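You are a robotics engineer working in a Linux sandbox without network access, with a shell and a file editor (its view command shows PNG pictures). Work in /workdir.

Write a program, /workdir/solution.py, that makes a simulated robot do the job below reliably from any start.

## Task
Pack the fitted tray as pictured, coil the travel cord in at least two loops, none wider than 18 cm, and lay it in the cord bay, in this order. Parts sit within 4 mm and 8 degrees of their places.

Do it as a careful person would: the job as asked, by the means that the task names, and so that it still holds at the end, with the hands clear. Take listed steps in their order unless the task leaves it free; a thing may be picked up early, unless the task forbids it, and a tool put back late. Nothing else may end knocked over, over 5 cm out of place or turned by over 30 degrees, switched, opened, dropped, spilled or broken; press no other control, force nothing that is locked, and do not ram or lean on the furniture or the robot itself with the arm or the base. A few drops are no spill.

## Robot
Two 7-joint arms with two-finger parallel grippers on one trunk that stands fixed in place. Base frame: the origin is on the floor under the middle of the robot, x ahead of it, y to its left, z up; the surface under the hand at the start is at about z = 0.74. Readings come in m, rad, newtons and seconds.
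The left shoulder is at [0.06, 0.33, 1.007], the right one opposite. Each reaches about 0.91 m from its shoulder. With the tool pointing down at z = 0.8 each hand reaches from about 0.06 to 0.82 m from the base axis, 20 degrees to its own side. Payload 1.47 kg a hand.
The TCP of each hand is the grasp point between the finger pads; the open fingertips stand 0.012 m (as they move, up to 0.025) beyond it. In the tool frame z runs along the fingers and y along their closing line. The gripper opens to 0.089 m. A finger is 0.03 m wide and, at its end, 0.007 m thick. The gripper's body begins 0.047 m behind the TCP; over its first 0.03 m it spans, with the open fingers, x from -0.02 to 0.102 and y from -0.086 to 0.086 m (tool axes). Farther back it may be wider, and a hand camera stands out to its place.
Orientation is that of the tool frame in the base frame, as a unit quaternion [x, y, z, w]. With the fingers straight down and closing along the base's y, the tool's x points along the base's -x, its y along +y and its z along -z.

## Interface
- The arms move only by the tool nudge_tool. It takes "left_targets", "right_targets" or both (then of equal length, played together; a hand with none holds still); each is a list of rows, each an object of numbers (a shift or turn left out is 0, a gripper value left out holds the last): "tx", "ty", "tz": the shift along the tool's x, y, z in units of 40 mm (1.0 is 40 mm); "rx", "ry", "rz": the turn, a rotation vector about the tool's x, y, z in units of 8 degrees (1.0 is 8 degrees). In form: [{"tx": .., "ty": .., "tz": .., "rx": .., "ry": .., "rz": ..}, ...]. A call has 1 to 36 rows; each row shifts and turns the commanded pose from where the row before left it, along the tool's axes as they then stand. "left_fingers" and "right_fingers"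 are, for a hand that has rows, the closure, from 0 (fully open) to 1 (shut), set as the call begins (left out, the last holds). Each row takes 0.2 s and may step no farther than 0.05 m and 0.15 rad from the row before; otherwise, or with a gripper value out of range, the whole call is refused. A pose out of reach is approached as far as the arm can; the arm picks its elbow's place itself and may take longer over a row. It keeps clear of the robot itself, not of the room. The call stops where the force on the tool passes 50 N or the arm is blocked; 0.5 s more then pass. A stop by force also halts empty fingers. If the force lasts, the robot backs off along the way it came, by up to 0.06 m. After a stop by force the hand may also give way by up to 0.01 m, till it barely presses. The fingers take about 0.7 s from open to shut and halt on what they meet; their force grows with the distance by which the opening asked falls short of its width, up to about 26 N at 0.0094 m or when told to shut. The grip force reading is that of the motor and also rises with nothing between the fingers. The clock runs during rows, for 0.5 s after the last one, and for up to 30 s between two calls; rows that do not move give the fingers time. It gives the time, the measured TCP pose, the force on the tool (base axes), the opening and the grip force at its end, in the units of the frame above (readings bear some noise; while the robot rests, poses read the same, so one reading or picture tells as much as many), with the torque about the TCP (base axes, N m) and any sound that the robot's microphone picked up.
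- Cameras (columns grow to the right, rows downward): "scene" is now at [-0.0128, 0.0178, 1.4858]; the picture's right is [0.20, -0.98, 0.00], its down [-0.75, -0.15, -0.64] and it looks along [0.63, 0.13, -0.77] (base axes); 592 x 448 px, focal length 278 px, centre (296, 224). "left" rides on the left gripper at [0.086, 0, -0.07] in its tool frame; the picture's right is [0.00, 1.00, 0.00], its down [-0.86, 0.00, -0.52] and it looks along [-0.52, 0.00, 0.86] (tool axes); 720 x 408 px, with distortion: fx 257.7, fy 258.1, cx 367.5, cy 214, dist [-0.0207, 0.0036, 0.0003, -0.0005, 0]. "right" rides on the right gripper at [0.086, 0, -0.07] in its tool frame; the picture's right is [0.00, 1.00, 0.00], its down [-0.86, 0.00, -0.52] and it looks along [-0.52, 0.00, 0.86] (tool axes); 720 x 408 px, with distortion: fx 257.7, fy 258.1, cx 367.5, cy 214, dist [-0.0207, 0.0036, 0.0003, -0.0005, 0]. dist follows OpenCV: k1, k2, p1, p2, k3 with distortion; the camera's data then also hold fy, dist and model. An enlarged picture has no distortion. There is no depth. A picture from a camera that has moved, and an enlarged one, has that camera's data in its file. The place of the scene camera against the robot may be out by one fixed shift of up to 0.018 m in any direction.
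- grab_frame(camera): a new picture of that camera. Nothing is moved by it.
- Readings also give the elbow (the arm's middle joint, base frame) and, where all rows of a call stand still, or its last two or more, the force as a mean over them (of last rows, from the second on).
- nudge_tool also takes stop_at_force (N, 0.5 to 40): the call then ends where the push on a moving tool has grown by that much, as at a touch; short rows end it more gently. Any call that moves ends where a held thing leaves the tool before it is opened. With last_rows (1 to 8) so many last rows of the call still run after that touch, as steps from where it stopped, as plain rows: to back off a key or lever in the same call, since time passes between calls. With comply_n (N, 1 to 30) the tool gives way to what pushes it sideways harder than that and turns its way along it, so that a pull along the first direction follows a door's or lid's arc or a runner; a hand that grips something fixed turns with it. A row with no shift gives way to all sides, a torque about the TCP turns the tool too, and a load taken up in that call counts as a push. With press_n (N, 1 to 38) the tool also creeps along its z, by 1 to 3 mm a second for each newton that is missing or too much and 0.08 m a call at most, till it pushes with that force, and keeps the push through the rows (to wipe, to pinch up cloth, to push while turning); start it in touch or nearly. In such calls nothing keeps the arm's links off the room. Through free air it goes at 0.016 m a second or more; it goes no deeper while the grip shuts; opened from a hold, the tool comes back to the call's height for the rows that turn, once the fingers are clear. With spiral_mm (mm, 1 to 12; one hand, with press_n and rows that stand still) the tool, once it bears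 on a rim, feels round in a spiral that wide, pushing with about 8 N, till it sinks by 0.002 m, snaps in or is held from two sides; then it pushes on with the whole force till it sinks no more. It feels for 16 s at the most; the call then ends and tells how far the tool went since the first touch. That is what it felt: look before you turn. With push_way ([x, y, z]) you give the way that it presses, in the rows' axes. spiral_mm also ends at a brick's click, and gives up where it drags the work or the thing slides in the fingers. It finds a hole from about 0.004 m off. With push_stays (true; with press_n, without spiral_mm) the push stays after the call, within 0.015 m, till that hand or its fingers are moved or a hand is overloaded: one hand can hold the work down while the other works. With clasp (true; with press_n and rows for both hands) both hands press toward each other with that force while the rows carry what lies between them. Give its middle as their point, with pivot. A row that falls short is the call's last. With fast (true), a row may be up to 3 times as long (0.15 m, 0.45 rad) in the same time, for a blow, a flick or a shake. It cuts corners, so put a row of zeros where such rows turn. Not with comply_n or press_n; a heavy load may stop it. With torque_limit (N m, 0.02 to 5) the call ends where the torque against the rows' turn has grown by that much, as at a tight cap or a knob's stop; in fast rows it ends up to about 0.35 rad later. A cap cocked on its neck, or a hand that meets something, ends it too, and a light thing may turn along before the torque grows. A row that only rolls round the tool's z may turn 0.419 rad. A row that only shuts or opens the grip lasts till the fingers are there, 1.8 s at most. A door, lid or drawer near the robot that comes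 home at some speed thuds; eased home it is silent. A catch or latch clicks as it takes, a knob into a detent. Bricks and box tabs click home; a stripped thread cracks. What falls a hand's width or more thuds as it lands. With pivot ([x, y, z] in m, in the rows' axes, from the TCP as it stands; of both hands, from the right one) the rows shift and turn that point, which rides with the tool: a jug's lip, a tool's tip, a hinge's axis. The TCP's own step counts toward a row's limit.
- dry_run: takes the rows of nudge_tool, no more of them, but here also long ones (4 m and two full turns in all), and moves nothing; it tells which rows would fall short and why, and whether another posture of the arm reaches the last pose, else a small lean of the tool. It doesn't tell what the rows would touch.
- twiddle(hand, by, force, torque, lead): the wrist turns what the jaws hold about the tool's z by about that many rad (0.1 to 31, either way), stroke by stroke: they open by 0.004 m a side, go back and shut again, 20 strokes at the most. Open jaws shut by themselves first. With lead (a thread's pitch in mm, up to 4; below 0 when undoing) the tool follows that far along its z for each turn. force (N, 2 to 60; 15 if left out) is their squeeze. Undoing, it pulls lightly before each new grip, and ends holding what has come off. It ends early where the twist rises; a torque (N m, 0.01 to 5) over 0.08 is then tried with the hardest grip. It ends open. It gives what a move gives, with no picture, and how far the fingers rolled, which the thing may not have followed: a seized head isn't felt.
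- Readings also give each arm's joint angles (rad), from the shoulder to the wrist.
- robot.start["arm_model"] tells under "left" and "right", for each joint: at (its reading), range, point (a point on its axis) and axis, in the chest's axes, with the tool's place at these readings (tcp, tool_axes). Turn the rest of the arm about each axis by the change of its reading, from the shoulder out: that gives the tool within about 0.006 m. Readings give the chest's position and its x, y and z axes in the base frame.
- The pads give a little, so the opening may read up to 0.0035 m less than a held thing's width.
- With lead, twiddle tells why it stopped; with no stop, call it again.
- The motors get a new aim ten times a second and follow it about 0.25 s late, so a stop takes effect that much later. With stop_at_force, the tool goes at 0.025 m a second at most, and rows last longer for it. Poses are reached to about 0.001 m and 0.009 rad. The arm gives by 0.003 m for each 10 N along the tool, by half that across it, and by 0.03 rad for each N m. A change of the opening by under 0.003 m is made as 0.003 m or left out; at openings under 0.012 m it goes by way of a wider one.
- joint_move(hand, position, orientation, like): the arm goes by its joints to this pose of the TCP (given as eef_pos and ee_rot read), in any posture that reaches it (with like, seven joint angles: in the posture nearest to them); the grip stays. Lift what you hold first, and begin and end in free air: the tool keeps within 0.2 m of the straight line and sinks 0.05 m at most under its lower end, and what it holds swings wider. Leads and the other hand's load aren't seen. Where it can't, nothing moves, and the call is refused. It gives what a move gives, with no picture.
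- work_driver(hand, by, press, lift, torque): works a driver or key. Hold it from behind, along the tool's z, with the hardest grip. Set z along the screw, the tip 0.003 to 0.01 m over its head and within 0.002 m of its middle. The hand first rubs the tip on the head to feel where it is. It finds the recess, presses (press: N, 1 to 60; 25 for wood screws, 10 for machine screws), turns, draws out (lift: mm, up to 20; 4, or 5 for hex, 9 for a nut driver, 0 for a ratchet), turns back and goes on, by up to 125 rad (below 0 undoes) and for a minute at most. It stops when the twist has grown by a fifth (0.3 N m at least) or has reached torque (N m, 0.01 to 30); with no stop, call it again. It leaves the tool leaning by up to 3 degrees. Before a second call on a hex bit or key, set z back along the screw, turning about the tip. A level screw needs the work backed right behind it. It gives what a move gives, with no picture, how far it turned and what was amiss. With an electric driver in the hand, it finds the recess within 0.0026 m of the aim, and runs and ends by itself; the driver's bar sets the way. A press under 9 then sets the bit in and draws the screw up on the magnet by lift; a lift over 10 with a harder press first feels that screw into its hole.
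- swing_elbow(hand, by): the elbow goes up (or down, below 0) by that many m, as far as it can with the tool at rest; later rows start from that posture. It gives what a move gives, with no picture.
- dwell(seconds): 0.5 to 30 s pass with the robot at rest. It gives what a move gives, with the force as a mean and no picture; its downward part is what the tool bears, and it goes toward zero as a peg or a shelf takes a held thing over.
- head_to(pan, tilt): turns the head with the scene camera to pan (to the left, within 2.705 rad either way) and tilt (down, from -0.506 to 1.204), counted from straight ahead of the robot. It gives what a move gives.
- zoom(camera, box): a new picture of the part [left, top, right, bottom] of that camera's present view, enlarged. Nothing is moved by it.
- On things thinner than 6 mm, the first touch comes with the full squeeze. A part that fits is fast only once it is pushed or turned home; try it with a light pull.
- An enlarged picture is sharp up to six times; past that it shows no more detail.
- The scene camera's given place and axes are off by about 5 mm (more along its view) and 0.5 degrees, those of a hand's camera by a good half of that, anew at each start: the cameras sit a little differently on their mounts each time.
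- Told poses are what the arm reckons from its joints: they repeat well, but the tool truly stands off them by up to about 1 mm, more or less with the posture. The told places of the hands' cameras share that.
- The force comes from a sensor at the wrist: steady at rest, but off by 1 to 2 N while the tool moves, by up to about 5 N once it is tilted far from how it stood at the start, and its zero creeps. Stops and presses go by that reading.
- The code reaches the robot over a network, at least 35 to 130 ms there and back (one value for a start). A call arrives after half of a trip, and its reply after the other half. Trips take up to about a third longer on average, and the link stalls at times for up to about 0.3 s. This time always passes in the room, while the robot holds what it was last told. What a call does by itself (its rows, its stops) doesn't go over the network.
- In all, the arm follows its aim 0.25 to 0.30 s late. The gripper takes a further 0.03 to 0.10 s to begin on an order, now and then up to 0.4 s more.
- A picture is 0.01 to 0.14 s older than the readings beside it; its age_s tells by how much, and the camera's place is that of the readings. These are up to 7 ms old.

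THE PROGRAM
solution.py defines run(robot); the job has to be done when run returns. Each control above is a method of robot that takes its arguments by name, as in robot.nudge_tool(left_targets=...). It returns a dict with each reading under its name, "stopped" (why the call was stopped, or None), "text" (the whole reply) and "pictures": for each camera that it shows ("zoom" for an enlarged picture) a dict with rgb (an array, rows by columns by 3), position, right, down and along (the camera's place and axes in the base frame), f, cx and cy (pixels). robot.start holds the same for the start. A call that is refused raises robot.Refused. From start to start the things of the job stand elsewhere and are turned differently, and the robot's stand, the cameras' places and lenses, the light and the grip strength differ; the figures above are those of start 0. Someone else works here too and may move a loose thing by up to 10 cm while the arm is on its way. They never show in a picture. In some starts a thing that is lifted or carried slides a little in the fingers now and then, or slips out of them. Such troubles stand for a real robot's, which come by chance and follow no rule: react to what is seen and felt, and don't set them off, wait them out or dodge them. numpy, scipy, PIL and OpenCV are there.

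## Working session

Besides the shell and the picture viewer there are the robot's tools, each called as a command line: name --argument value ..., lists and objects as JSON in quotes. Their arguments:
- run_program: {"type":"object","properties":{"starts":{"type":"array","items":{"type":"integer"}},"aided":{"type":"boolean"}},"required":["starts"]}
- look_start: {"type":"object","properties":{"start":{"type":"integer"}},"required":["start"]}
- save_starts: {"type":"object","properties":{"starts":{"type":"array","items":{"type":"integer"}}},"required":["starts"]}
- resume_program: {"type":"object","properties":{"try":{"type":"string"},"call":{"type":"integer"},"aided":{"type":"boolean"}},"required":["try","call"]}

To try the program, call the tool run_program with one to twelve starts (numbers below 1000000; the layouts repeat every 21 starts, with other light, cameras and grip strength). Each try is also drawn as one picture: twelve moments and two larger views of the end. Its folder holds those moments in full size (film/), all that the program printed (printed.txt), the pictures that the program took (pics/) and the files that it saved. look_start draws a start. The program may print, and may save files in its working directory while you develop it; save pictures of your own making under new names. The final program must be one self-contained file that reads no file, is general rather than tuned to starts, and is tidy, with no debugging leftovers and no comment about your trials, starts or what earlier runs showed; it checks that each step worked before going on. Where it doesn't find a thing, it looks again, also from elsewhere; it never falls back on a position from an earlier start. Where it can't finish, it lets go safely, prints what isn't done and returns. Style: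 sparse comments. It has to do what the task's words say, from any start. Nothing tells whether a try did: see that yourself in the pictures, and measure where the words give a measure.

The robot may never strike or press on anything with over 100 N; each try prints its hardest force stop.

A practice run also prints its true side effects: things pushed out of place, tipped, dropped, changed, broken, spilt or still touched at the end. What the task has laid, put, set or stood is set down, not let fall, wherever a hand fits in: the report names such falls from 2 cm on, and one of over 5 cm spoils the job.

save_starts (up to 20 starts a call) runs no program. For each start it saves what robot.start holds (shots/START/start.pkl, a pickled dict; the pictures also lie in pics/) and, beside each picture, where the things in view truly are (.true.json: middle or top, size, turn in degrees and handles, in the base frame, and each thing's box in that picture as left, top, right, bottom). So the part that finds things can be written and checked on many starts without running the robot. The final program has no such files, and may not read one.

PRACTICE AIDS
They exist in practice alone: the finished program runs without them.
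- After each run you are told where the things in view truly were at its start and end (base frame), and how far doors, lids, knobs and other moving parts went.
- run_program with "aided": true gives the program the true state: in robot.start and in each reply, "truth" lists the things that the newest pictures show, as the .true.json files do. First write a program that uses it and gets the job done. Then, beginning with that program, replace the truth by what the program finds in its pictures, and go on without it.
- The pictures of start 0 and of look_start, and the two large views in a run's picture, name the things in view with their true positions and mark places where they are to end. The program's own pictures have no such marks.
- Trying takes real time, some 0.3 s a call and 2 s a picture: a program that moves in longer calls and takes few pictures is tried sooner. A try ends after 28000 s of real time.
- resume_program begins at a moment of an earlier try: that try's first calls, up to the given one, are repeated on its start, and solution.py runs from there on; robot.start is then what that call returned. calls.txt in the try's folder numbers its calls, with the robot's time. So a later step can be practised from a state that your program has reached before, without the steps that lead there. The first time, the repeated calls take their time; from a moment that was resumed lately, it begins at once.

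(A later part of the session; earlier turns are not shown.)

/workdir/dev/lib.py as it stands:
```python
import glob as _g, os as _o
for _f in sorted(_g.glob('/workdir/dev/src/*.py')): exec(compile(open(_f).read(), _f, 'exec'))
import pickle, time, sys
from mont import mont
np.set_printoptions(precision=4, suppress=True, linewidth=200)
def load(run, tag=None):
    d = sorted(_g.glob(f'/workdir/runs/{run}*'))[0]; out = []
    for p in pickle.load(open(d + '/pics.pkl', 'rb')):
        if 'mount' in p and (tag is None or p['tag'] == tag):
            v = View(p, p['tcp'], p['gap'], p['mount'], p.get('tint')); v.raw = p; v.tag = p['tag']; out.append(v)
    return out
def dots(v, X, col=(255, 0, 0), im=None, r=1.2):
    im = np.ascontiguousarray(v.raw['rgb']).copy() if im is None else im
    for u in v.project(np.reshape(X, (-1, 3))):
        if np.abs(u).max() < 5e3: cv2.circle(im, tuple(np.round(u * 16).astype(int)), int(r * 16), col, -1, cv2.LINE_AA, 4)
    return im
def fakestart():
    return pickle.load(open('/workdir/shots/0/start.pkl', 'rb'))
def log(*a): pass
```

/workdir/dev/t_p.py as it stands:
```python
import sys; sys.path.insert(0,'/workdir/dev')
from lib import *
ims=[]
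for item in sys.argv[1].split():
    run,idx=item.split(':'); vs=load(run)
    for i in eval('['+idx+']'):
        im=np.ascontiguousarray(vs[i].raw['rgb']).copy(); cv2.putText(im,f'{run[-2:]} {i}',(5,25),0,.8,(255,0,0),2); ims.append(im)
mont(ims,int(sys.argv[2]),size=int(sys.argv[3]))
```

run_program --starts '[37,40,42,43,44,45,46,48,49,50,51,52]' --aided true

```text
start 37: the program ran to its end; ended at 810 s after 438 calls; force stops 0; side effects: none; picture: runs/057_start37/film.png
truly, at the start (base frame, m): blue travel dryer middle [0.731, 0.403, 0.761], turned -92.0 degrees; diffuser bowl middle [0.849, -0.205, 0.768], turned -71.0 degrees; styling nozzle middle [0.407, -0.372, 0.767], turned -173.0 degrees; plug adapter middle [0.572, -0.27, 0.76], turned -60.0 degrees; heat spray middle [0.68, -0.224, 0.775], turned 29.0 degrees; round brush middle [0.759, -0.255, 0.755], turned -90.0 degrees; heat spray cap middle [0.812, -0.332, 0.752], turned 171.0 degrees; travel cord middle [0.511, 0.208, 0.743]; cord bay top [0.586, -0.038, 0.745], turned -90.0 degrees; fitted tray middle [0.625, 0.06, 0.762], turned -90.0 degrees; filter cap middle [0.5, -0.58, 0.752], turned -90.0 degrees; lint filter middle [0.5, -0.49, 0.749], turned -90.0 degrees
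truly, at the end (base frame, m): blue travel dryer middle [0.596, 0.151, 0.781], turned -88.0 degrees; diffuser bowl middle [0.635, 0.11, 0.773], turned -70.0 degrees; styling nozzle middle [0.714, 0.213, 0.772], turned -91.0 degrees; plug adapter middle [0.714, 0.147, 0.765], turned -90.0 degrees; heat spray middle [0.715, 0.091, 0.78], turned 104.0 degrees; round brush middle [0.71, -0.034, 0.761], turned -90.0 degrees; heat spray cap middle [0.715, 0.091, 0.807], turned -158.0 degrees; travel cord middle [0.576, -0.049, 0.753]; cord bay top [0.586, -0.036, 0.745], turned -90.0 degrees; lint filter middle [0.5, -0.49, 0.749], turned -90.0 degrees; filter cap middle [0.5, -0.58, 0.752], turned -90.0 degrees; motor carrier middle [0.6, -0.48, 0.752], turned -90.0 degrees; fan rotor middle [0.6, -0.58, 0.753], turned -90.0 degrees
The tray is packed and the cord is coiled in its bay.

start 40: the program ran to its end; ended at 893 s after 508 calls; force stops 0; side effects: none; picture: runs/057_start40/film.png
truly, at the start (base frame, m): blue travel dryer middle [0.781, 0.403, 0.761], turned -92.0 degrees; diffuser bowl middle [0.713, -0.306, 0.768], turned -70.0 degrees; styling nozzle middle [0.658, -0.203, 0.767], turned -78.0 degrees; plug adapter middle [0.882, -0.173, 0.76], turned -18.0 degrees; heat spray middle [0.595, -0.349, 0.775], turned 21.0 degrees; round brush middle [0.83, -0.287, 0.755], turned -105.0 degrees; heat spray cap middle [0.754, -0.433, 0.752], turned 81.0 degrees; travel cord middle [0.561, 0.208, 0.743]; cord bay top [0.636, -0.038, 0.745], turned -90.0 degrees; travel dryer plug middle [0.515, -0.273, 0.748], turned -180.0 degrees; lint filter middle [0.55, -0.49, 0.749], turned -90.0 degrees; motor carrier middle [0.65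, -0.48, 0.752], turned -90.0 degrees; mica sleeve middle [0.75, -0.49, 0.771], turned -90.0 degrees; filter cap middle [0.55, -0.58, 0.752], turned -90.0 degrees; fan rotor middle [0.65, -0.58, 0.753], turned -90.0 degrees; heater coil middle [0.75, -0.58, 0.769], turned -90.0 degrees
truly, at the end (base frame, m): blue travel dryer middle [0.646, 0.151, 0.781], turned -88.0 degrees; diffuser bowl middle [0.685, 0.11, 0.773], turned -55.0 degrees; styling nozzle middle [0.765, 0.213, 0.772], turned -90.0 degrees; plug adapter middle [0.765, 0.147, 0.765], turned -90.0 degrees; heat spray middle [0.765, 0.09, 0.78], turned 21.0 degrees; round brush middle [0.76, -0.032, 0.76], turned -90.0 degrees; heat spray cap middle [0.765, 0.09, 0.807], turned 111.0 degrees; travel cord middle [0.626, -0.045, 0.758]; cord bay top [0.636, -0.036, 0.745], turned -90.0 degrees; lint filter middle [0.55, -0.49, 0.749], turned -90.0 degrees; filter cap middle [0.55, -0.58, 0.752], turned -90.0 degrees
The tray is packed and the cord is coiled in its bay.

start 42: the program ran to its end; ended at 838 s after 452 calls; force stops 0; side effects: none; picture: runs/057_start42/film.png
truly, at the start (base frame, m): blue travel dryer middle [0.731, 0.453, 0.761], turned -92.0 degrees; diffuser bowl middle [0.6, -0.26, 0.768], turned -70.0 degrees; styling nozzle middle [0.854, -0.149, 0.767], turned 129.0 degrees; plug adapter middle [0.645, -0.136, 0.76], turned -63.0 degrees; heat spray middle [0.748, -0.352, 0.775], turned 129.0 degrees; round brush middle [0.758, -0.195, 0.755], turned -85.0 degrees; heat spray cap middle [0.511, -0.308, 0.752], turned -66.0 degrees; travel cord middle [0.511, 0.258, 0.743]; cord bay top [0.586, 0.012, 0.745], turned -90.0 degrees; fitted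 tray middle [0.625, 0.11, 0.762], turned -90.0 degrees; filter cap middle [0.5, -0.53, 0.752], turned -90.0 degrees; lint filter middle [0.5, -0.44, 0.749], turned -90.0 degrees; outlet grille middle [0.495, -0.85, 0.749], turned -90.0 degrees; fan rotor middle [0.6, -0.53, 0.753], turned -90.0 degrees
truly, at the end (base frame, m): blue travel dryer middle [0.597, 0.199, 0.781], turned -88.0 degrees; diffuser bowl middle [0.637, 0.159, 0.773], turned -54.0 degrees; styling nozzle middle [0.716, 0.261, 0.772], turned 90.0 degrees; plug adapter middle [0.716, 0.195, 0.765], turned -90.0 degrees; heat spray middle [0.716, 0.139, 0.78], turned -156.0 degrees; round brush middle [0.712, 0.014, 0.761], turned -90.0 degrees; heat spray cap middle [0.716, 0.139, 0.807], turned -48.0 degrees; travel cord middle [0.578, 0.004, 0.755]; cord bay top [0.587, 0.012, 0.745], turned -90.0 degrees; lint filter middle [0.5, -0.44, 0.749], turned -90.0 degrees; filter cap middle [0.5, -0.53, 0.752], turned -90.0 degrees; motor carrier middle [0.6, -0.43, 0.752], turned -90.0 degrees; fan rotor middle [0.6, -0.53, 0.753], turned -90.0 degrees
The tray is packed and the cord is coiled in its bay.

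start 43: the program ran to its end; ended at 942 s after 511 calls; force stops 0; side effects: none; picture: runs/057_start43/film.png
truly, at the start (base frame, m): blue travel dryer middle [0.731, 0.453, 0.761], turned -92.0 degrees; diffuser bowl middle [0.622, -0.186, 0.768], turned -131.0 degrees; styling nozzle middle [0.857, -0.168, 0.767], turned 81.0 degrees; plug adapter middle [0.474, -0.304, 0.76], turned -165.0 degrees; heat spray middle [0.68, -0.355, 0.775], turned -170.0 degrees; round brush middle [0.755, -0.218, 0.755], turned -90.0 degrees; heat spray cap middle [0.633, -0.273, 0.752], turned 91.0 degrees; travel cord middle [0.511, 0.258, 0.743]; cord bay top [0.586, 0.012, 0.745], turned -90.0 degrees; filter cap middle [0.5, -0.53, 0.752], turned -90.0 degrees; lint filter middle [0.5, -0.44, 0.749], turned -90.0 degrees; outlet grille middle [0.495, -0.85, 0.749], turned -90.0 degrees; fan rotor middle [0.6, -0.53, 0.753], turned -90.0 degrees; fitted tray middle [0.625, 0.11, 0.762], turned -90.0 degrees; motor carrier middle [0.6, -0.43, 0.752], turned -90.0 degrees
truly, at the end (base frame, m): blue travel dryer middle [0.601, 0.197, 0.781], turned -88.0 degrees; diffuser bowl middle [0.642, 0.157, 0.773], turned -114.0 degrees; styling nozzle middle [0.718, 0.262, 0.772], turned 92.0 degrees; plug adapter middle [0.72, 0.196, 0.765], turned -89.0 degrees; heat spray middle [0.721, 0.139, 0.78], turned -111.0 degrees; round brush middle [0.719, 0.015, 0.761], turned -89.0 degrees; heat spray cap middle [0.721, 0.139, 0.807], turned 120.0 degrees; travel cord middle [0.59, 0.008, 0.752]; cord bay top [0.595, 0.01, 0.745], turned -89.0 degrees; lint filter middle [0.5, -0.44, 0.749], turned -90.0 degrees; filter cap middle [0.5, -0.53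, 0.752], turned -90.0 degrees; motor carrier middle [0.6, -0.43, 0.752], turned -90.0 degrees; fan rotor middle [0.6, -0.53, 0.753], turned -90.0 degrees
The tray is packed and the cord is coiled in its bay.

start 44: the program ran to its end; ended at 1018 s after 538 calls; force stops 1, the hardest at 50 N; side effects: none; picture: runs/057_start44/film.png
truly, at the start (base frame, m): blue travel dryer middle [0.731, 0.403, 0.761], turned -92.0 degrees; diffuser bowl middle [0.557, -0.265, 0.768], turned -88.0 degrees; styling nozzle middle [0.661, -0.195, 0.767], turned -99.0 degrees; plug adapter middle [0.889, -0.184, 0.76], turned 78.0 degrees; heat spray middle [0.707, -0.405, 0.775], turned -59.0 degrees; round brush middle [0.737, -0.246, 0.755], turned -88.0 degrees; heat spray cap middle [0.797, -0.196, 0.752], turned 58.0 degrees; travel cord middle [0.511, 0.208, 0.743]; cord bay top [0.586, -0.038, 0.745], turned -90.0 degrees; travel dryer plug middle [0.465, -0.273, 0.748], turned -180.0 degrees; fitted tray middle [0.625, 0.06, 0.762], turned -90.0 degrees; lint filter middle [0.5, -0.49, 0.749], turned -90.0 degrees
truly, at the end (base frame, m): blue travel dryer middle [0.438, -0.227, 0.781], turned -48.0 degrees; diffuser bowl middle [0.491, -0.231, 0.773], turned -47.0 degrees; styling nozzle middle [0.485, -0.101, 0.772], turned -49.0 degrees; plug adapter middle [0.528, -0.15, 0.765], turned 131.0 degrees; heat spray middle [0.565, -0.194, 0.78], turned 72.0 degrees; round brush middle [0.643, -0.291, 0.761], turned -49.0 degrees; heat spray cap middle [0.565, -0.194, 0.807], turned 114.0 degrees; travel cord middle [0.42, -0.421, 0.785]; cord bay top [0.551, -0.373, 0.745], turned -49.0 degrees; travel dryer plug middle [0.39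, -0.312, 0.781], turned -54.0 degrees; lint filter middle [0.497, -0.494, 0.749], turned -91.0 degrees; filter cap middle [0.5, -0.58, 0.752], turned -90.0 degrees; fitted tray middle [0.516, -0.274, 0.762], turned -49.0 degrees; motor carrier middle [0.612, -0.496, 0.752], turned -83.0 degrees; fan rotor middle [0.6, -0.58, 0.753], turned -90.0 degrees
the cord does not leave the dryer as it should
the hand with the cord was stopped in row 25 (right hand): the force on the tool passed its limit at 50 N (the readings are from after the stop); the commanded pose is now the measured one
the plug has been moved
the grip on the plug is wrong
the grip on the plug is wrong
Stopped because the cord could not be coiled. Not done: cord

start 45: the program ran to its end; ended at 1844 s after 911 calls; force stops 0; side effects: ds cord is still touched; picture: runs/057_start45/film.png
truly, at the start (base frame, m): blue travel dryer middle [0.781, 0.403, 0.761], turned -92.0 degrees; diffuser bowl middle [0.731, -0.362, 0.768], turned 95.0 degrees; styling nozzle middle [0.595, -0.205, 0.767], turned -115.0 degrees; plug adapter middle [0.934, -0.312, 0.76], turned 179.0 degrees; heat spray middle [0.594, -0.291, 0.775], turned -167.0 degrees; round brush middle [0.814, -0.281, 0.755], turned -91.0 degrees; heat spray cap middle [0.565, -0.367, 0.752], turned 139.0 degrees; travel cord middle [0.561, 0.208, 0.743]; cord bay top [0.636, -0.038, 0.745], turned -90.0 degrees; travel dryer plug middle [0.515, -0.273, 0.748], turned -180.0 degrees; fitted tray middle [0.675, 0.06, 0.762], turned -90.0 degrees; lint filter middle [0.55, -0.49, 0.749], turned -90.0 degrees; motor carrier middle [0.65, -0.48, 0.752], turned -90.0 degrees
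truly, at the end (base frame, m): blue travel dryer middle [0.647, 0.151, 0.781], turned -88.0 degrees; diffuser bowl middle [0.685, 0.112, 0.773], turned 94.0 degrees; styling nozzle middle [0.765, 0.214, 0.772], turned -85.0 degrees; plug adapter middle [0.765, 0.148, 0.765], turned -90.0 degrees; heat spray middle [0.767, 0.091, 0.78], turned 159.0 degrees; round brush middle [0.763, -0.032, 0.761], turned -90.0 degrees; heat spray cap middle [0.767, 0.091, 0.807], turned 143.0 degrees; travel cord middle [0.33, -0.085, 0.755]; cord bay top [0.637, -0.035, 0.745], turned -90.0 degrees; motor carrier middle [0.373, -0.245, 0.752], turned 169.0 degrees; lint filter middle [0.569, -0.439, 0.749], turned -65.0 degrees; filter cap middle [0.587, -0.611, 0.752], turned -119.0 degrees
a loop will not follow into the bay
the cord does not stay in a loop
the cord does not stay in a loop
the cord does not stay in a loop
the cord does not stay in a loop
Stopped because the cord could not be coiled. Not done: cord

start 46: the program ran to its end; ended at 848 s after 484 calls; force stops 0; side effects: none; picture: runs/057_start46/film.png
truly, at the start (base frame, m): blue travel dryer middle [0.781, 0.403, 0.761], turned -92.0 degrees; diffuser bowl middle [0.88, -0.361, 0.768], turned -34.0 degrees; styling nozzle middle [0.568, -0.386, 0.767], turned -30.0 degrees; plug adapter middle [0.682, -0.306, 0.76], turned -17.0 degrees; heat spray middle [0.744, -0.415, 0.775], turned -62.0 degrees; round brush middle [0.748, -0.27, 0.755], turned -91.0 degrees; heat spray cap middle [0.588, -0.256, 0.752], turned -99.0 degrees; travel cord middle [0.561, 0.208, 0.743]; cord bay top [0.636, -0.038, 0.745], turned -90.0 degrees; travel dryer plug middle [0.515, -0.273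, 0.748], turned -180.0 degrees; fitted tray middle [0.675, 0.06, 0.762], turned -90.0 degrees; lint filter middle [0.55, -0.49, 0.749], turned -90.0 degrees
truly, at the end (base frame, m): blue travel dryer middle [0.643, 0.152, 0.781], turned -91.0 degrees; diffuser bowl middle [0.681, 0.11, 0.773], turned -4.0 degrees; styling nozzle middle [0.761, 0.21, 0.772], turned -91.0 degrees; plug adapter middle [0.762, 0.146, 0.765], turned -91.0 degrees; heat spray middle [0.762, 0.089, 0.78], turned -18.0 degrees; round brush middle [0.755, -0.034, 0.76], turned -91.0 degrees; heat spray cap middle [0.762, 0.089, 0.807], turned -100.0 degrees; travel cord middle [0.619, -0.045, 0.753]; cord bay top [0.631, -0.037, 0.745], turned -90.0 degrees; lint filter middle [0.55, -0.49, 0.749], turned -90.0 degrees; filter cap middle [0.55, -0.58, 0.752], turned -90.0 degrees
The tray is packed and the cord is coiled in its bay.

start 48: the program ran to its end; ended at 862 s after 460 calls; force stops 0; side effects: none; picture: runs/057_start48/film.png
truly, at the start (base frame, m): blue travel dryer middle [0.731, 0.453, 0.761], turned -92.0 degrees; diffuser bowl middle [0.549, -0.151, 0.768], turned -70.0 degrees; styling nozzle middle [0.921, -0.183, 0.767], turned -130.0 degrees; plug adapter middle [0.396, -0.276, 0.76], turned 6.0 degrees; heat spray middle [0.603, -0.252, 0.775], turned 179.0 degrees; round brush middle [0.754, -0.233, 0.755], turned -89.0 degrees; heat spray cap middle [0.623, -0.361, 0.752], turned -149.0 degrees; travel cord middle [0.511, 0.258, 0.743]; cord bay top [0.586, 0.012, 0.745], turned -90.0 degrees; fitted tray middle [0.625, 0.11, 0.762], turned -90.0 degrees; filter cap middle [0.5, -0.53, 0.752], turned -90.0 degrees;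 lint filter middle [0.5, -0.44, 0.749], turned -90.0 degrees; outlet grille middle [0.495, -0.85, 0.749], turned -90.0 degrees; fan rotor middle [0.6, -0.53, 0.753], turned -90.0 degrees; travel dryer plug middle [0.465, -0.223, 0.748], turned -180.0 degrees; motor carrier middle [0.6, -0.43, 0.752], turned -90.0 degrees
truly, at the end (base frame, m): blue travel dryer middle [0.592, 0.199, 0.781], turned -92.0 degrees; diffuser bowl middle [0.633, 0.156, 0.773], turned -70.0 degrees; styling nozzle middle [0.714, 0.256, 0.772], turned -91.0 degrees; plug adapter middle [0.712, 0.191, 0.765], turned 89.0 degrees; heat spray middle [0.712, 0.135, 0.78], turned 162.0 degrees; round brush middle [0.705, 0.011, 0.761], turned -91.0 degrees; heat spray cap middle [0.712, 0.135, 0.807], turned -164.0 degrees; travel cord middle [0.57, 0.005, 0.753]; cord bay top [0.58, 0.011, 0.745], turned -91.0 degrees; lint filter middle [0.5, -0.44, 0.749], turned -90.0 degrees; filter cap middle [0.5, -0.53, 0.752], turned -90.0 degrees; motor carrier middle [0.6, -0.43, 0.752], turned -90.0 degrees; fan rotor middle [0.6, -0.53, 0.753], turned -90.0 degrees
The tray is packed and the cord is coiled in its bay.

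start 49: the program ran to its end; ended at 755 s after 408 calls; force stops 0; side effects: none; picture: runs/057_start49/film.png
truly, at the start (base frame, m): blue travel dryer middle [0.731, 0.453, 0.761], turned -92.0 degrees; diffuser bowl middle [0.67, -0.222, 0.768], turned -88.0 degrees; styling nozzle middle [0.897, -0.21, 0.767], turned 29.0 degrees; plug adapter middle [0.424, -0.366, 0.76], turned -84.0 degrees; heat spray middle [0.534, -0.162, 0.775], turned -32.0 degrees; round brush middle [0.768, -0.198, 0.755], turned -91.0 degrees; heat spray cap middle [0.403, -0.157, 0.752], turned -163.0 degrees; travel cord middle [0.511, 0.258, 0.743]; cord bay top [0.586, 0.012, 0.745], turned -90.0 degrees; travel dryer plug middle [0.465, -0.223, 0.748], turned -180.0 degrees; motor carrier middle [0.6, -0.43, 0.752], turned -90.0 degrees; fitted tray middle [0.625, 0.11, 0.762], turned -90.0 degrees; lint filter middle [0.5, -0.44, 0.749], turned -90.0 degrees; mica sleeve middle [0.7, -0.44, 0.771], turned -90.0 degrees; fan rotor middle [0.6, -0.53, 0.753], turned -90.0 degrees; filter cap middle [0.5, -0.53, 0.752], turned -90.0 degrees
truly, at the end (base frame, m): blue travel dryer middle [0.596, 0.199, 0.781], turned -88.0 degrees; diffuser bowl middle [0.634, 0.157, 0.773], turned -73.0 degrees; styling nozzle middle [0.712, 0.26, 0.772], turned 94.0 degrees; plug adapter middle [0.714, 0.195, 0.765], turned -90.0 degrees; heat spray middle [0.715, 0.138, 0.78], turned -49.0 degrees; round brush middle [0.71, 0.014, 0.761], turned -91.0 degrees; heat spray cap middle [0.715, 0.138, 0.807], turned -164.0 degrees; travel cord middle [0.575, 0.002, 0.755]; cord bay top [0.585, 0.012, 0.745], turned -90.0 degrees; lint filter middle [0.5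, -0.44, 0.749], turned -90.0 degrees; filter cap middle [0.5, -0.53, 0.752], turned -90.0 degrees; motor carrier middle [0.6, -0.43, 0.752], turned -90.0 degrees; fan rotor middle [0.6, -0.53, 0.753], turned -90.0 degrees
The tray is packed and the cord is coiled in its bay.

start 50: the program ran to its end; ended at 849 s after 484 calls; force stops 0; side effects: none; picture: runs/057_start50/film.png
truly, at the start (base frame, m): blue travel dryer middle [0.731, 0.403, 0.761], turned -92.0 degrees; diffuser bowl middle [0.659, -0.245, 0.768], turned 88.0 degrees; styling nozzle middle [0.829, -0.227, 0.767], turned 167.0 degrees; plug adapter middle [0.547, -0.178, 0.76], turned -80.0 degrees; heat spray middle [0.556, -0.372, 0.775], turned -35.0 degrees; round brush middle [0.759, -0.255, 0.755], turned -90.0 degrees; heat spray cap middle [0.727, -0.39, 0.752], turned 15.0 degrees; travel cord middle [0.511, 0.208, 0.743]; cord bay top [0.586, -0.038, 0.745], turned -90.0 degrees; filter cap middle [0.5, -0.58, 0.752], turned -90.0 degrees; fitted tray middle [0.625, 0.06, 0.762], turned -90.0 degrees; lint filter middle [0.5, -0.49, 0.749], turned -90.0 degrees; fan rotor middle [0.6, -0.58, 0.753], turned -90.0 degrees; outlet grille middle [0.495, -0.9, 0.749], turned -90.0 degrees; motor carrier middle [0.6, -0.48, 0.752], turned -90.0 degrees; fan motor middle [0.59, -0.9, 0.771], turned -90.0 degrees
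truly, at the end (base frame, m): blue travel dryer middle [0.598, 0.146, 0.781], turned -88.0 degrees; diffuser bowl middle [0.637, 0.107, 0.773], turned 89.0 degrees; styling nozzle middle [0.716, 0.21, 0.772], turned -93.0 degrees; plug adapter middle [0.716, 0.143, 0.765], turned -90.0 degrees; heat spray middle [0.718, 0.088, 0.78], turned -50.0 degrees; round brush middle [0.712, -0.036, 0.761], turned -90.0 degrees; heat spray cap middle [0.718, 0.088, 0.807], turned 76.0 degrees; travel cord middle [0.579, -0.043, 0.752]; cord bay top [0.589, -0.04, 0.745], turned -90.0 degrees; lint filter middle [0.5, -0.49, 0.749], turned -90.0 degrees; filter cap middle [0.5, -0.58, 0.752], turned -90.0 degrees; motor carrier middle [0.6, -0.48, 0.752], turned -90.0 degrees; fan rotor middle [0.6, -0.58, 0.753], turned -90.0 degrees
The tray is packed and the cord is coiled in its bay.

start 51: the program ran to its end; ended at 736 s after 411 calls; force stops 0; side effects: none; picture: runs/057_start51/film.png
truly, at the start (base frame, m): blue travel dryer middle [0.731, 0.403, 0.761], turned -92.0 degrees; diffuser bowl middle [0.861, -0.263, 0.768], turned -149.0 degrees; styling nozzle middle [0.675, -0.192, 0.767], turned -114.0 degrees; plug adapter middle [0.529, -0.22, 0.76], turned -123.0 degrees; heat spray middle [0.624, -0.301, 0.775], turned 94.0 degrees; round brush middle [0.764, -0.264, 0.755], turned -88.0 degrees; heat spray cap middle [0.651, -0.375, 0.752], turned -50.0 degrees; travel cord middle [0.511, 0.208, 0.743]; cord bay top [0.586, -0.038, 0.745], turned -90.0 degrees; fitted tray middle [0.625, 0.06, 0.762], turned -90.0 degrees; filter cap middle [0.5, -0.58, 0.752], turned -90.0 degrees; lint filter middle [0.5, -0.49, 0.749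], turned -90.0 degrees; fan rotor middle [0.6, -0.58, 0.753], turned -90.0 degrees; outlet grille middle [0.495, -0.9, 0.749], turned -90.0 degrees; motor carrier middle [0.6, -0.48, 0.752], turned -90.0 degrees
truly, at the end (base frame, m): blue travel dryer middle [0.597, 0.149, 0.781], turned -88.0 degrees; diffuser bowl middle [0.635, 0.109, 0.773], turned -118.0 degrees; styling nozzle middle [0.716, 0.211, 0.772], turned -90.0 degrees; plug adapter middle [0.715, 0.146, 0.765], turned -90.0 degrees; heat spray middle [0.716, 0.089, 0.78], turned 95.0 degrees; round brush middle [0.71, -0.035, 0.76], turned -90.0 degrees; heat spray cap middle [0.716, 0.089, 0.807], turned -19.0 degrees; travel cord middle [0.576, -0.05, 0.755]; cord bay top [0.586, -0.038, 0.745], turned -90.0 degrees; lint filter middle [0.5, -0.49, 0.749], turned -90.0 degrees; filter cap middle [0.5, -0.58, 0.752], turned -90.0 degrees; motor carrier middle [0.6, -0.48, 0.752], turned -90.0 degrees; fan rotor middle [0.6, -0.58, 0.753], turned -90.0 degrees
The tray is packed and the cord is coiled in its bay.

start 52: the program ran to its end; ended at 903 s after 474 calls; force stops 0; side effects: none; picture: runs/057_start52/film.png
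truly, at the start (base frame, m): blue travel dryer middle [0.731, 0.453, 0.761], turned -92.0 degrees; diffuser bowl middle [0.618, -0.211, 0.768], turned 171.0 degrees; styling nozzle middle [0.914, -0.169, 0.767], turned -166.0 degrees; plug adapter middle [0.529, -0.276, 0.76], turned 6.0 degrees; heat spray middle [0.369, -0.21, 0.775], turned -81.0 degrees; round brush middle [0.736, -0.207, 0.755], turned -87.0 degrees; heat spray cap middle [0.544, -0.343, 0.752], turned -55.0 degrees; travel cord middle [0.511, 0.258, 0.743]; cord bay top [0.586, 0.012, 0.745], turned -90.0 degrees; travel dryer plug middle [0.465, -0.223, 0.748], turned -180.0 degrees; fitted tray middle [0.625, 0.11, 0.762], turned -90.0 degrees; lint filter middle [0.5, -0.44, 0.749], turned -90.0 degrees; motor carrier middle [0.6, -0.43, 0.752], turned -90.0 degrees
truly, at the end (base frame, m): blue travel dryer middle [0.594, 0.197, 0.781], turned -88.0 degrees; diffuser bowl middle [0.633, 0.157, 0.773], turned -168.0 degrees; styling nozzle middle [0.713, 0.259, 0.772], turned -90.0 degrees; plug adapter middle [0.714, 0.194, 0.765], turned 90.0 degrees; heat spray middle [0.714, 0.136, 0.78], turned -96.0 degrees; round brush middle [0.71, 0.012, 0.761], turned -90.0 degrees; heat spray cap middle [0.714, 0.136, 0.807], turned -26.0 degrees; travel cord middle [0.574, 0.015, 0.752]; cord bay top [0.584, 0.011, 0.745], turned -90.0 degrees; lint filter middle [0.5, -0.44, 0.749], turned -90.0 degrees; filter cap middle [0.5, -0.53, 0.752], turned -90.0 degrees; motor carrier middle [0.6, -0.43, 0.752], turned -90.0 degrees; fan rotor middle [0.6, -0.53, 0.753], turned -90.0 degrees
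The tray is packed and the cord is coiled in its bay.
```

```bash
cd /workdir; for s in 44 45; do echo == $s; sed -n '/PACKED/,$p' runs/057_start$s/log.txt | grep -vE '^(stroke None|plug \[|touch|work|pinch)' | cut -c1-175 | head -32; done
```

```text
== 44
PACKED at call 264 #78
plug? [-0.1198 -0.3554  0.749 ] -98.0 0.07 #82
plug at [-0.1269 -0.352   0.749 ] -27.0 0.41 #84
trace 0.5 0.39 end [-0.1588 -0.3325  0.7406] -28.0 -27.0 #84
plug at [ 0.0662 -0.3956  0.749 ] 15.0 0.43 #87
plug? [-0.3359 -0.2402  0.749 ] -119.0 0.42 #92
plug? [-0.3386 -0.2429  0.749 ] 38.0 0.22 #93
plug at [-0.3363 -0.2396  0.749 ] -119.0 0.52 #94
trace 0.48 0.37 end [-0.3161 -0.2065  0.7494] 240.0 241.0 [0.6408] [0.0519] [ 0.3459 -0.1148  0.7437] [-116.8] [88.7] #94
shift [-0.0181  0.0042  0.    ] #94
plug? [-0.3528 -0.2326  0.749 ] -123.0 0.44 #99
plug at [-0.353  -0.2329  0.749 ] -123.0 0.54 #100
trace 0.48 0.37 end [-0.3352 -0.2048  0.7461] 240.0 237.0 [0.6289] [0.0679] [ 0.3416 -0.1086  0.7434] [-122.] [88.9] #100
lower [-223.6  -84.7  785.   184.9] [[58, -26, 26], [30, -19, 32]] #102
lower [-220.7  -66.8  777.   184.9] [[32, -1, 24], [5, 0, 37]] #104
lead [31.7 51.6 38.4] 17 0.0046 #108
lower [-166.8 -129.9  785.   184.9] [[38, 46, 32], [20, 62, 50]] #110
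lower [-132.5 -136.5  777.   184.9] [[43, 10, 10], [33, 28, 32]] #112
TROUBLE the cord does not leave the dryer as it should 437 #112
plug? [-0.1965 -0.1355  0.749 ] 25.0 0.1 #116
plug at [-0.231  -0.1504  0.749 ] -162.0 0.56 #117
trace 0.5 0.25 end [-0.1358 -0.1426  0.7407] 488.0 558.0 [0.3593] [0.2815] [ 0.3614 -0.1881  0.7623] [-61.1] [10.9] #117
unwind 558.1871140227083 2.0 203.99566701736978 #117
stroke stopped in row 25 ..: the force on the tool passed its limit at 5 [ -0.2  -0.4   0.8 204. ] [ 4.6  1.6 19. ] 0.4 [-0.5  0.   0.4  2.6  0.   0.5  2.6] 0.0255 #118
TROUBLE the hand with the cord was stopped in row 25 (right hand): the force on the tool passed its limit at 50 N (the readings are from after the stop); the commanded pose is
plug? [-0.1674  0.436   0.749 ] 0.0 0.0 #122
via park: joint_move was refused: it found no way there; nothing moved #122
glance: joint_move was refused: it found no way there; nothing moved #122
plug at [-0.3515 -0.4766  0.749 ] -152.0 0.45 #123
trace 0.4 0.11 end [-0.1045  0.4999  0.7429] -358.0 208.0 #123
unwind 207.6082344805193 1.0 23.995667017369783 #123
via park: joint_move was refused: it found no way there; nothing moved #123
== 45
PACKED at call 301 #86
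plug? [-0.1529 -0.3453  0.749 ] -13.0 0.32 #90
plug at [-0.1523 -0.3456  0.749 ] -12.0 0.46 #92
trace 0.72 0.55 end [-0.1899 -0.337   0.7417] -19.0 -12.0 #92
plug at [ 0.0666 -0.3933  0.749 ] 16.0 0.48 #95
plug at [-0.338  -0.2147  0.749 ] -125.0 0.7 #100
trace 0.7 0.53 end [-0.3154 -0.1829  0.7483] 239.0 235.0 [0.6209] [0.0459] [ 0.3985 -0.0934  0.742 ] [-119.9] [85.2] #100
shift [-0.0211 -0.0149 -0.    ] #100
plug at [-0.3582 -0.2186  0.749 ] -131.0 0.61 #105
trace 0.69 0.5 end [-0.3327 -0.1885  0.7472] 228.0 229.0 [0.6289] [0.0539] [ 0.3923 -0.0999  0.7431] [-123.8] [98.1] #105
lower [-210.5  -92.5  785.   184.4] [[71, -17, 20], [42, -11, 29]] #107
lower [-212.5  -74.3  777.   184.4] [[29, 4, 25], [-1, 0, 29]] #109
lead [34.5 -4.7 38.7] 14 0.0064 #113
lower [-208.7  -92.7  785.   184.4] [[15, -7, 43], [-12, 0, 53]] #115
lower [-212.3  -74.3  777.   184.4] [[29, 0, 23], [-1, 1, 23]] #117
lead [28.5 -5.3 37.4] 15 0.0056 #121
strays 2498 #122
strays 3529 #123
strays 2666 #124
TROUBLE a loop will not follow into the bay 525 #124
via park: joint_move was refused: it found no way there; nothing moved #129
glance: joint_move was refused: it found no way there; nothing moved #129
plug? [-0.2446 -0.1028  0.749 ] -11.0 0.25 #129
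via park: joint_move was refused: it found no way there; nothing moved #129
glance: joint_move was refused: it found no way there; nothing moved #129
via park: joint_move was refused: it found no way there; nothing moved #129
glance: joint_move was refused: it found no way there; nothing moved #129
via park: joint_move was refused: it found no way there; nothing moved #129
glance: joint_move was refused: it found no way there; nothing moved #129
plug? [-0.1391 -0.1517  0.749 ] 90.0 0.27 #132
plug at [-0.2501 -0.1073  0.749 ] -174.0 0.33 #138
trace 0.54 0.0 end [-0.4869  0.0769  0.7423] 84.0 546.0 #138
```

```bash
cd /workdir && for s in 37 40 42 43 46 48 49 50 51 52; do echo == $s; grep -E '^(TROUBLE|LOST|SLID|laid)' runs/057_start$s/log.txt | cut -c1-120;  sed -n '/PACKED/,$p' runs/057_start$s/log.txt | grep -E '^(trace.*c|coiled|tuck|strays|lead |shift|trace.*\] \[)' | sed -E 's/^trace.*end \[[^]]*\]/tr/' | cut -c1-130; done
```

```text
== 37
laid [0.2 1.1 1.6] [ 0.  -0.5  1.3] #81
tr 244.0 240.0 [0.6309] [0.0579] [ 0.3443 -0.1108  0.7418] [-114.5] [85.2] #97
lead [32.3  3.3 19.2] 16 0.0044 #105
strays 0 #106
coiled? 0.84 0.51 turns 2.28 [0.1601 0.1413] z 0.75 0.752 [-0.0445 -0.1758  0.7477] out 0.0003 77 #111
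== 40
laid [0.5868 0.404  0.6379] [ 0.5  0.2 -0.4] #84
laid [ 0.4003 -0.9537 -0.1605] [ 1.7 -1.6 -0.7] #89
tr 240.0 241.0 [0.6348] [0.0559] [ 0.4028 -0.108   0.7406] [-115.5] [91.9] #112
lead [32.   6.4 22.7] 16 0.0043 #120
strays 0 #121
coiled? 0.82 0.49 turns 2.29 [0.1499 0.1476] z 0.756 0.768 [-0.0346 -0.1661  0.7649] out 0.0 0 #126
== 42
tr 235.0 234.0 [0.6229] [0.0539] [ 0.3508 -0.0464  0.743 ] [-118.] [86.7] #90
lead [27.4  6.9 23.9] 17 0.0044 #98
strays 0 #99
coiled? 0.87 0.51 turns 2.22 [0.1624 0.1474] z 0.762 0.786 [-0.0704 -0.1635  0.7564] out 0.0109 82 #104
tuck [ 0.1 -0.1  0.8 93.8] 0.026 [-0.6642  0.2932  0.1856] 0.004 #104
coiled? 0.9 0.53 turns 2.23 [0.1475 0.1616] z 0.754 0.778 [-0.0675 -0.149   0.7471] out 0.0182 13 #108
tuck [-0.1 -0.1  0.8 95.1] 0.026 [-0.6894  0.0516 -0.8144] 0.004 #108
coiled? 0.89 0.62 turns 2.23 [0.1528 0.1597] z 0.753 0.763 [-0.065  -0.1487  0.7529] out 0.0007 26 #112
== 43
tr 234.0 242.0 [0.6388] [0.0519] [ 0.3454 -0.0624  0.7449] [-117.9] [87.7] #92
lead [31.6  1.6 18.9] 16 0.0048 #100
strays 0 #101
coiled? 0.85 0.52 turns 2.19 [0.164  0.1588] z 0.76 0.778 [-0.0638 -0.1641  0.7534] out 0.0107 80 #106
tuck [ 0.1 -0.1  0.8 85.8] 0.026 [-0.8972  0.9752  0.1856] 0.0081 #106
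coiled? 0.85 0.61 turns 2.21 [0.1618 0.1591] z 0.758 0.771 [-0.081  -0.1633  0.7528] out 0.003 37 #110
tuck [ 0.  -0.1  0.8 95. ] 0.026 [-0.1082  0.144   0.2856] 0.0039 #110
coiled? 0.86 0.54 turns 2.16 [0.1576 0.1695] z 0.754 0.772 [-0.0925 -0.1508  0.7499] out 0.0037 83 #114
tuck [ 0.  -0.1  0.8 85.3] 0.026 [-0.117   0.0087  0.0856] 0.0045 #114
coiled? 0.86 0.67 turns 2.15 [0.1568 0.1661] z 0.754 0.774 [-0.0895 -0.1497  0.7475] out 0.0017 83 #118
tuck [-0.046  -0.178   0.7946 -0.    ] 0.05 [ 0.3889  0.1466 -0.2144] 0.0367 #118
coiled? 0.86 0.53 turns 2.23 [0.1539 0.1622] z 0.75 0.756 [-0.0696 -0.1584  0.7466] out 0.0017 26 #122
== 46
laid [0.2 0.7 1.7] [ 0.  -0.5  1.9] #81
tr 239.0 242.0 [0.6408] [0.0519] [ 0.3956 -0.11    0.7438] [-116.5] [90.2] #97
shift [-0.0205  0.0055 -0.    ] #97
tr 234.0 232.0 [0.6348] [0.0599] [ 0.3866 -0.1065  0.7455] [-121.] [91.9] #102
lead [28.1  4.  21.9] 17 0.0044 #110
strays 0 #111
coiled? 0.83 0.49 turns 2.29 [0.1548 0.1418] z 0.761 0.772 [-0.0313 -0.1651  0.7603] out 0.0046 12 #116
tuck [-0.1 -0.1  0.8 84. ] 0.026 [ 0.7565 -0.2475  0.3856] 0.0044 #116
coiled? 0.79 0.48 turns 2.29 [0.1451 0.1564] z 0.751 0.759 [-0.0407 -0.1695  0.7592] out 0.0007 36 #120
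== 48
laid [0.1 1.2 0.8] [-0.5 -0.3  4.4] #74
tr 234.0 240.0 [0.6348] [0.0539] [ 0.3498 -0.0591  0.743 ] [-118.5] [86.7] #97
lead [29.1  3.3 17.2] 17 0.0045 #105
strays 0 #106
coiled? 0.85 0.51 turns 2.26 [0.1573 0.1424] z 0.759 0.774 [-0.044  -0.1648  0.7638] out 0.0084 13 #111
tuck [-0.1 -0.1  0.8 99.7] 0.026 [0.5857 0.2765 0.4856] 0.0045 #111
coiled? 0.84 0.49 turns 2.29 [0.1479 0.1476] z 0.751 0.762 [-0.0354 -0.1648  0.7456] out 0.0009 36 #115
== 49
tr 235.0 240.0 [0.6328] [0.0539] [ 0.3504 -0.0604  0.7437] [-115.6] [81.5] #92
lead [34.   9.3 23.2] 16 0.0044 #100
strays 0 #101
coiled? 0.85 0.49 turns 2.29 [0.1618 0.1413] z 0.752 0.758 [-0.0479 -0.1637  0.7531] out 0.0018 13 #106
== 50
tr 235.0 241.0 [0.6388] [0.0539] [ 0.3456 -0.1112  0.744 ] [-118.2] [86.7] #95
lead [32.   2.7 18.6] 16 0.0063 #103
strays 0 #104
coiled? 0.89 0.55 turns 2.29 [0.1609 0.155 ] z 0.756 0.772 [-0.0419 -0.1609  0.7565] out 0.0084 79 #109
tuck [ 0.  -0.1  0.8 86. ] 0.026 [ 0.128  -0.1102  0.5856] 0.0043 #109
coiled? 0.86 0.47 turns 2.23 [0.1673 0.1604] z 0.75 0.754 [-0.0649 -0.1651  0.7456] out 0.0015 80 #113
== 51
tr 240.0 242.0 [0.6388] [0.0559] [ 0.3495 -0.1094  0.7417] [-120.2] [82.6] #92
lead [33.   5.7 21.9] 16 0.0043 #100
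strays 0 #101
coiled? 0.86 0.52 turns 2.31 [0.1616 0.1387] z 0.753 0.769 [-0.0425 -0.1735  0.746 ] out 0.0014 99 #106
== 52
tr 235.0 234.0 [0.6189] [0.0519] [ 0.3483 -0.0456  0.7433] [-122.9] [86.6] #92
shift [-0.0162 -0.0147 -0.    ] #92
tr 235.0 233.0 [0.6328] [0.0639] [ 0.3438 -0.0583  0.7441] [-120.3] [91.9] #97
lead [28.2  3.4 16. ] 16 0.0084 #105
strays 0 #106
coiled? 0.87 0.53 turns 2.25 [0.1561 0.159 ] z 0.75 0.753 [-0.0554 -0.1561  0.7533] out 0.0012 35 #111
```

```bash
cd /workdir && sed -n '/PACKED/,$p' runs/057_start44/log.txt | sed -n '15,50p' | grep -E '^(stroke|touch|work|pinch|lower|lead)' | cut -c1-150 | head -24; python3 dev/t_p.py "057_start44:100,101,102,103,104,105,106,107" 2 640
```

```text
stroke None [ -0.4  -0.2   0.8 240.6] [ 0.2302  0.4579 -0.3   ] 0.4 [ 0.6 -0.3  0.   3.   0.   0.4 -0.4] 0.0262 #95
touch 0.7403 #100
pinch 0.0049 18.6 #100
work 0.0081 0 #100
pinch 0.0049 22.3 #100
stroke None [ -0.2  -0.3   0.9 -85. ] [ 0.9256  0.733  -0.5   ] 0.4 [-0.2  0.3  0.5  2.   3.  -0.9  1.9] 0.0049 #100
stroke None [ -0.2  -0.1   0.8 185. ] [-0.3  0.2  1. ] 0.4 [ 0.3  0.1  0.4  2.5 -0.1  0.5  0.7] 0.0049 #100
lower [-223.6  -84.7  785.   184.9] [[58, -26, 26], [30, -19, 32]] #102
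stroke None [ -0.2  -0.1   0.8 184.9] [ 0.1022 -0.2125 -0.5   ] 0.5 [ 0.4  0.3  0.3  2.3 -0.2  0.6  0.8] 0.0049 #102
lower [-220.7  -66.8  777.   184.9] [[32, -1, 24], [5, 0, 37]] #104
stroke None [ -0.2  -0.1   0.8 184.9] [ 0.4134  0.1633 -0.4   ] 0.4 [ 0.4  0.3  0.3  2.2 -0.2  0.6  0.8] 0.0049 #104
touch 0.7401 #106
pinch 0.0073 24.4 #106
work 0.014 0.2 #106
pinch 0.008 16.6 #106
work 0.02 -0.2 #106
pinch 0.0073 18.5 #106
work 0.014 0 #106
pinch 0.0084 9.2 #106
work 0.026 0.3 #106
pinch 0.0066 28.3 #106
work 0.02 -0.3 #106
pinch 0.0063 18.6 #106
work 0.032 0 #106
```

View /tmp/a.png

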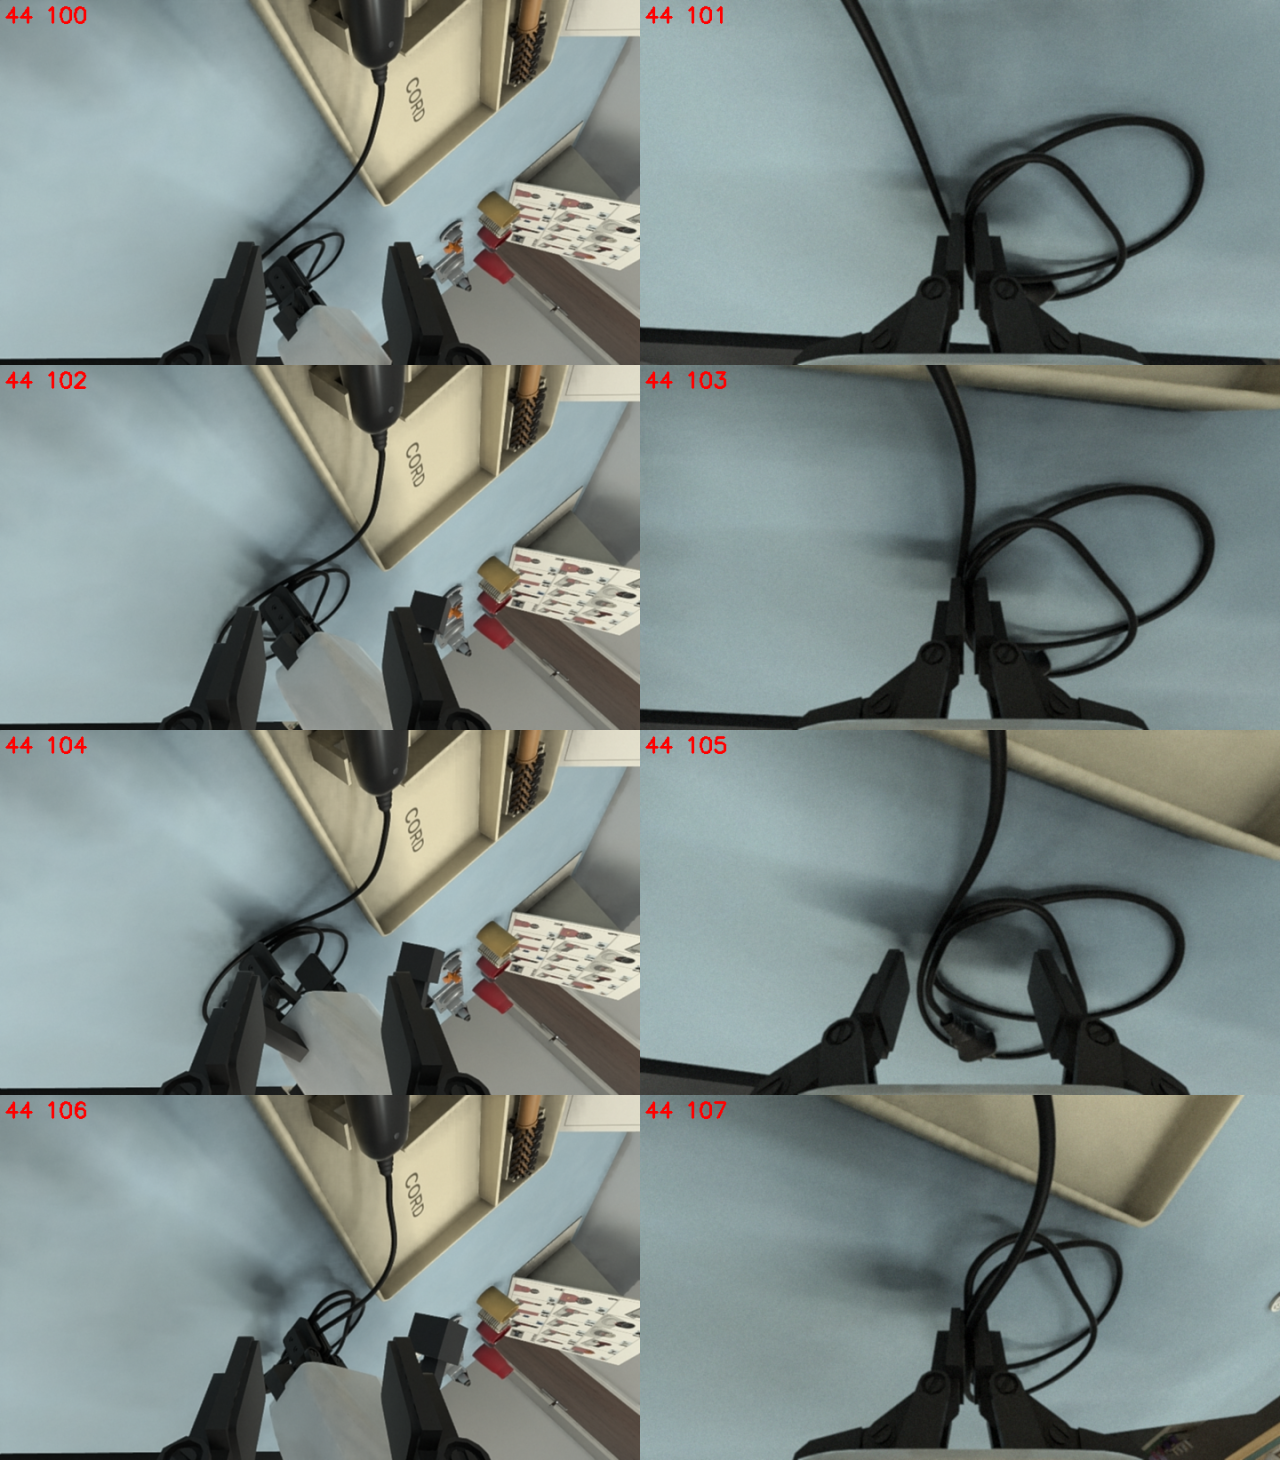

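```bash
cd /workdir && cat dev/t_w.py; python3 dev/t_p.py "057_start45:108,110,111,112,116,118,119,120" 2 640
```

```text
import sys; sys.path.insert(0,'/workdir/dev')
from lib import *
ims=[]
for run in sys.argv[1].split():
    vs=load(run,'w')
    for i in eval(sys.argv[2]):
        im=np.ascontiguousarray(vs[i].raw['rgb']); H,W=im.shape[:2]; im=im[:,int(W*.2):int(W*.8)].copy(); im=(255*(im/255)**.75).astype(np.uint8); cv2.putText(im,f'{run[-2:]} {i}',(5,25),0,.8,(255,0,0),2); ims.append(im)
mont(ims,int(sys.argv[3]),size=int(sys.argv[4]))
```

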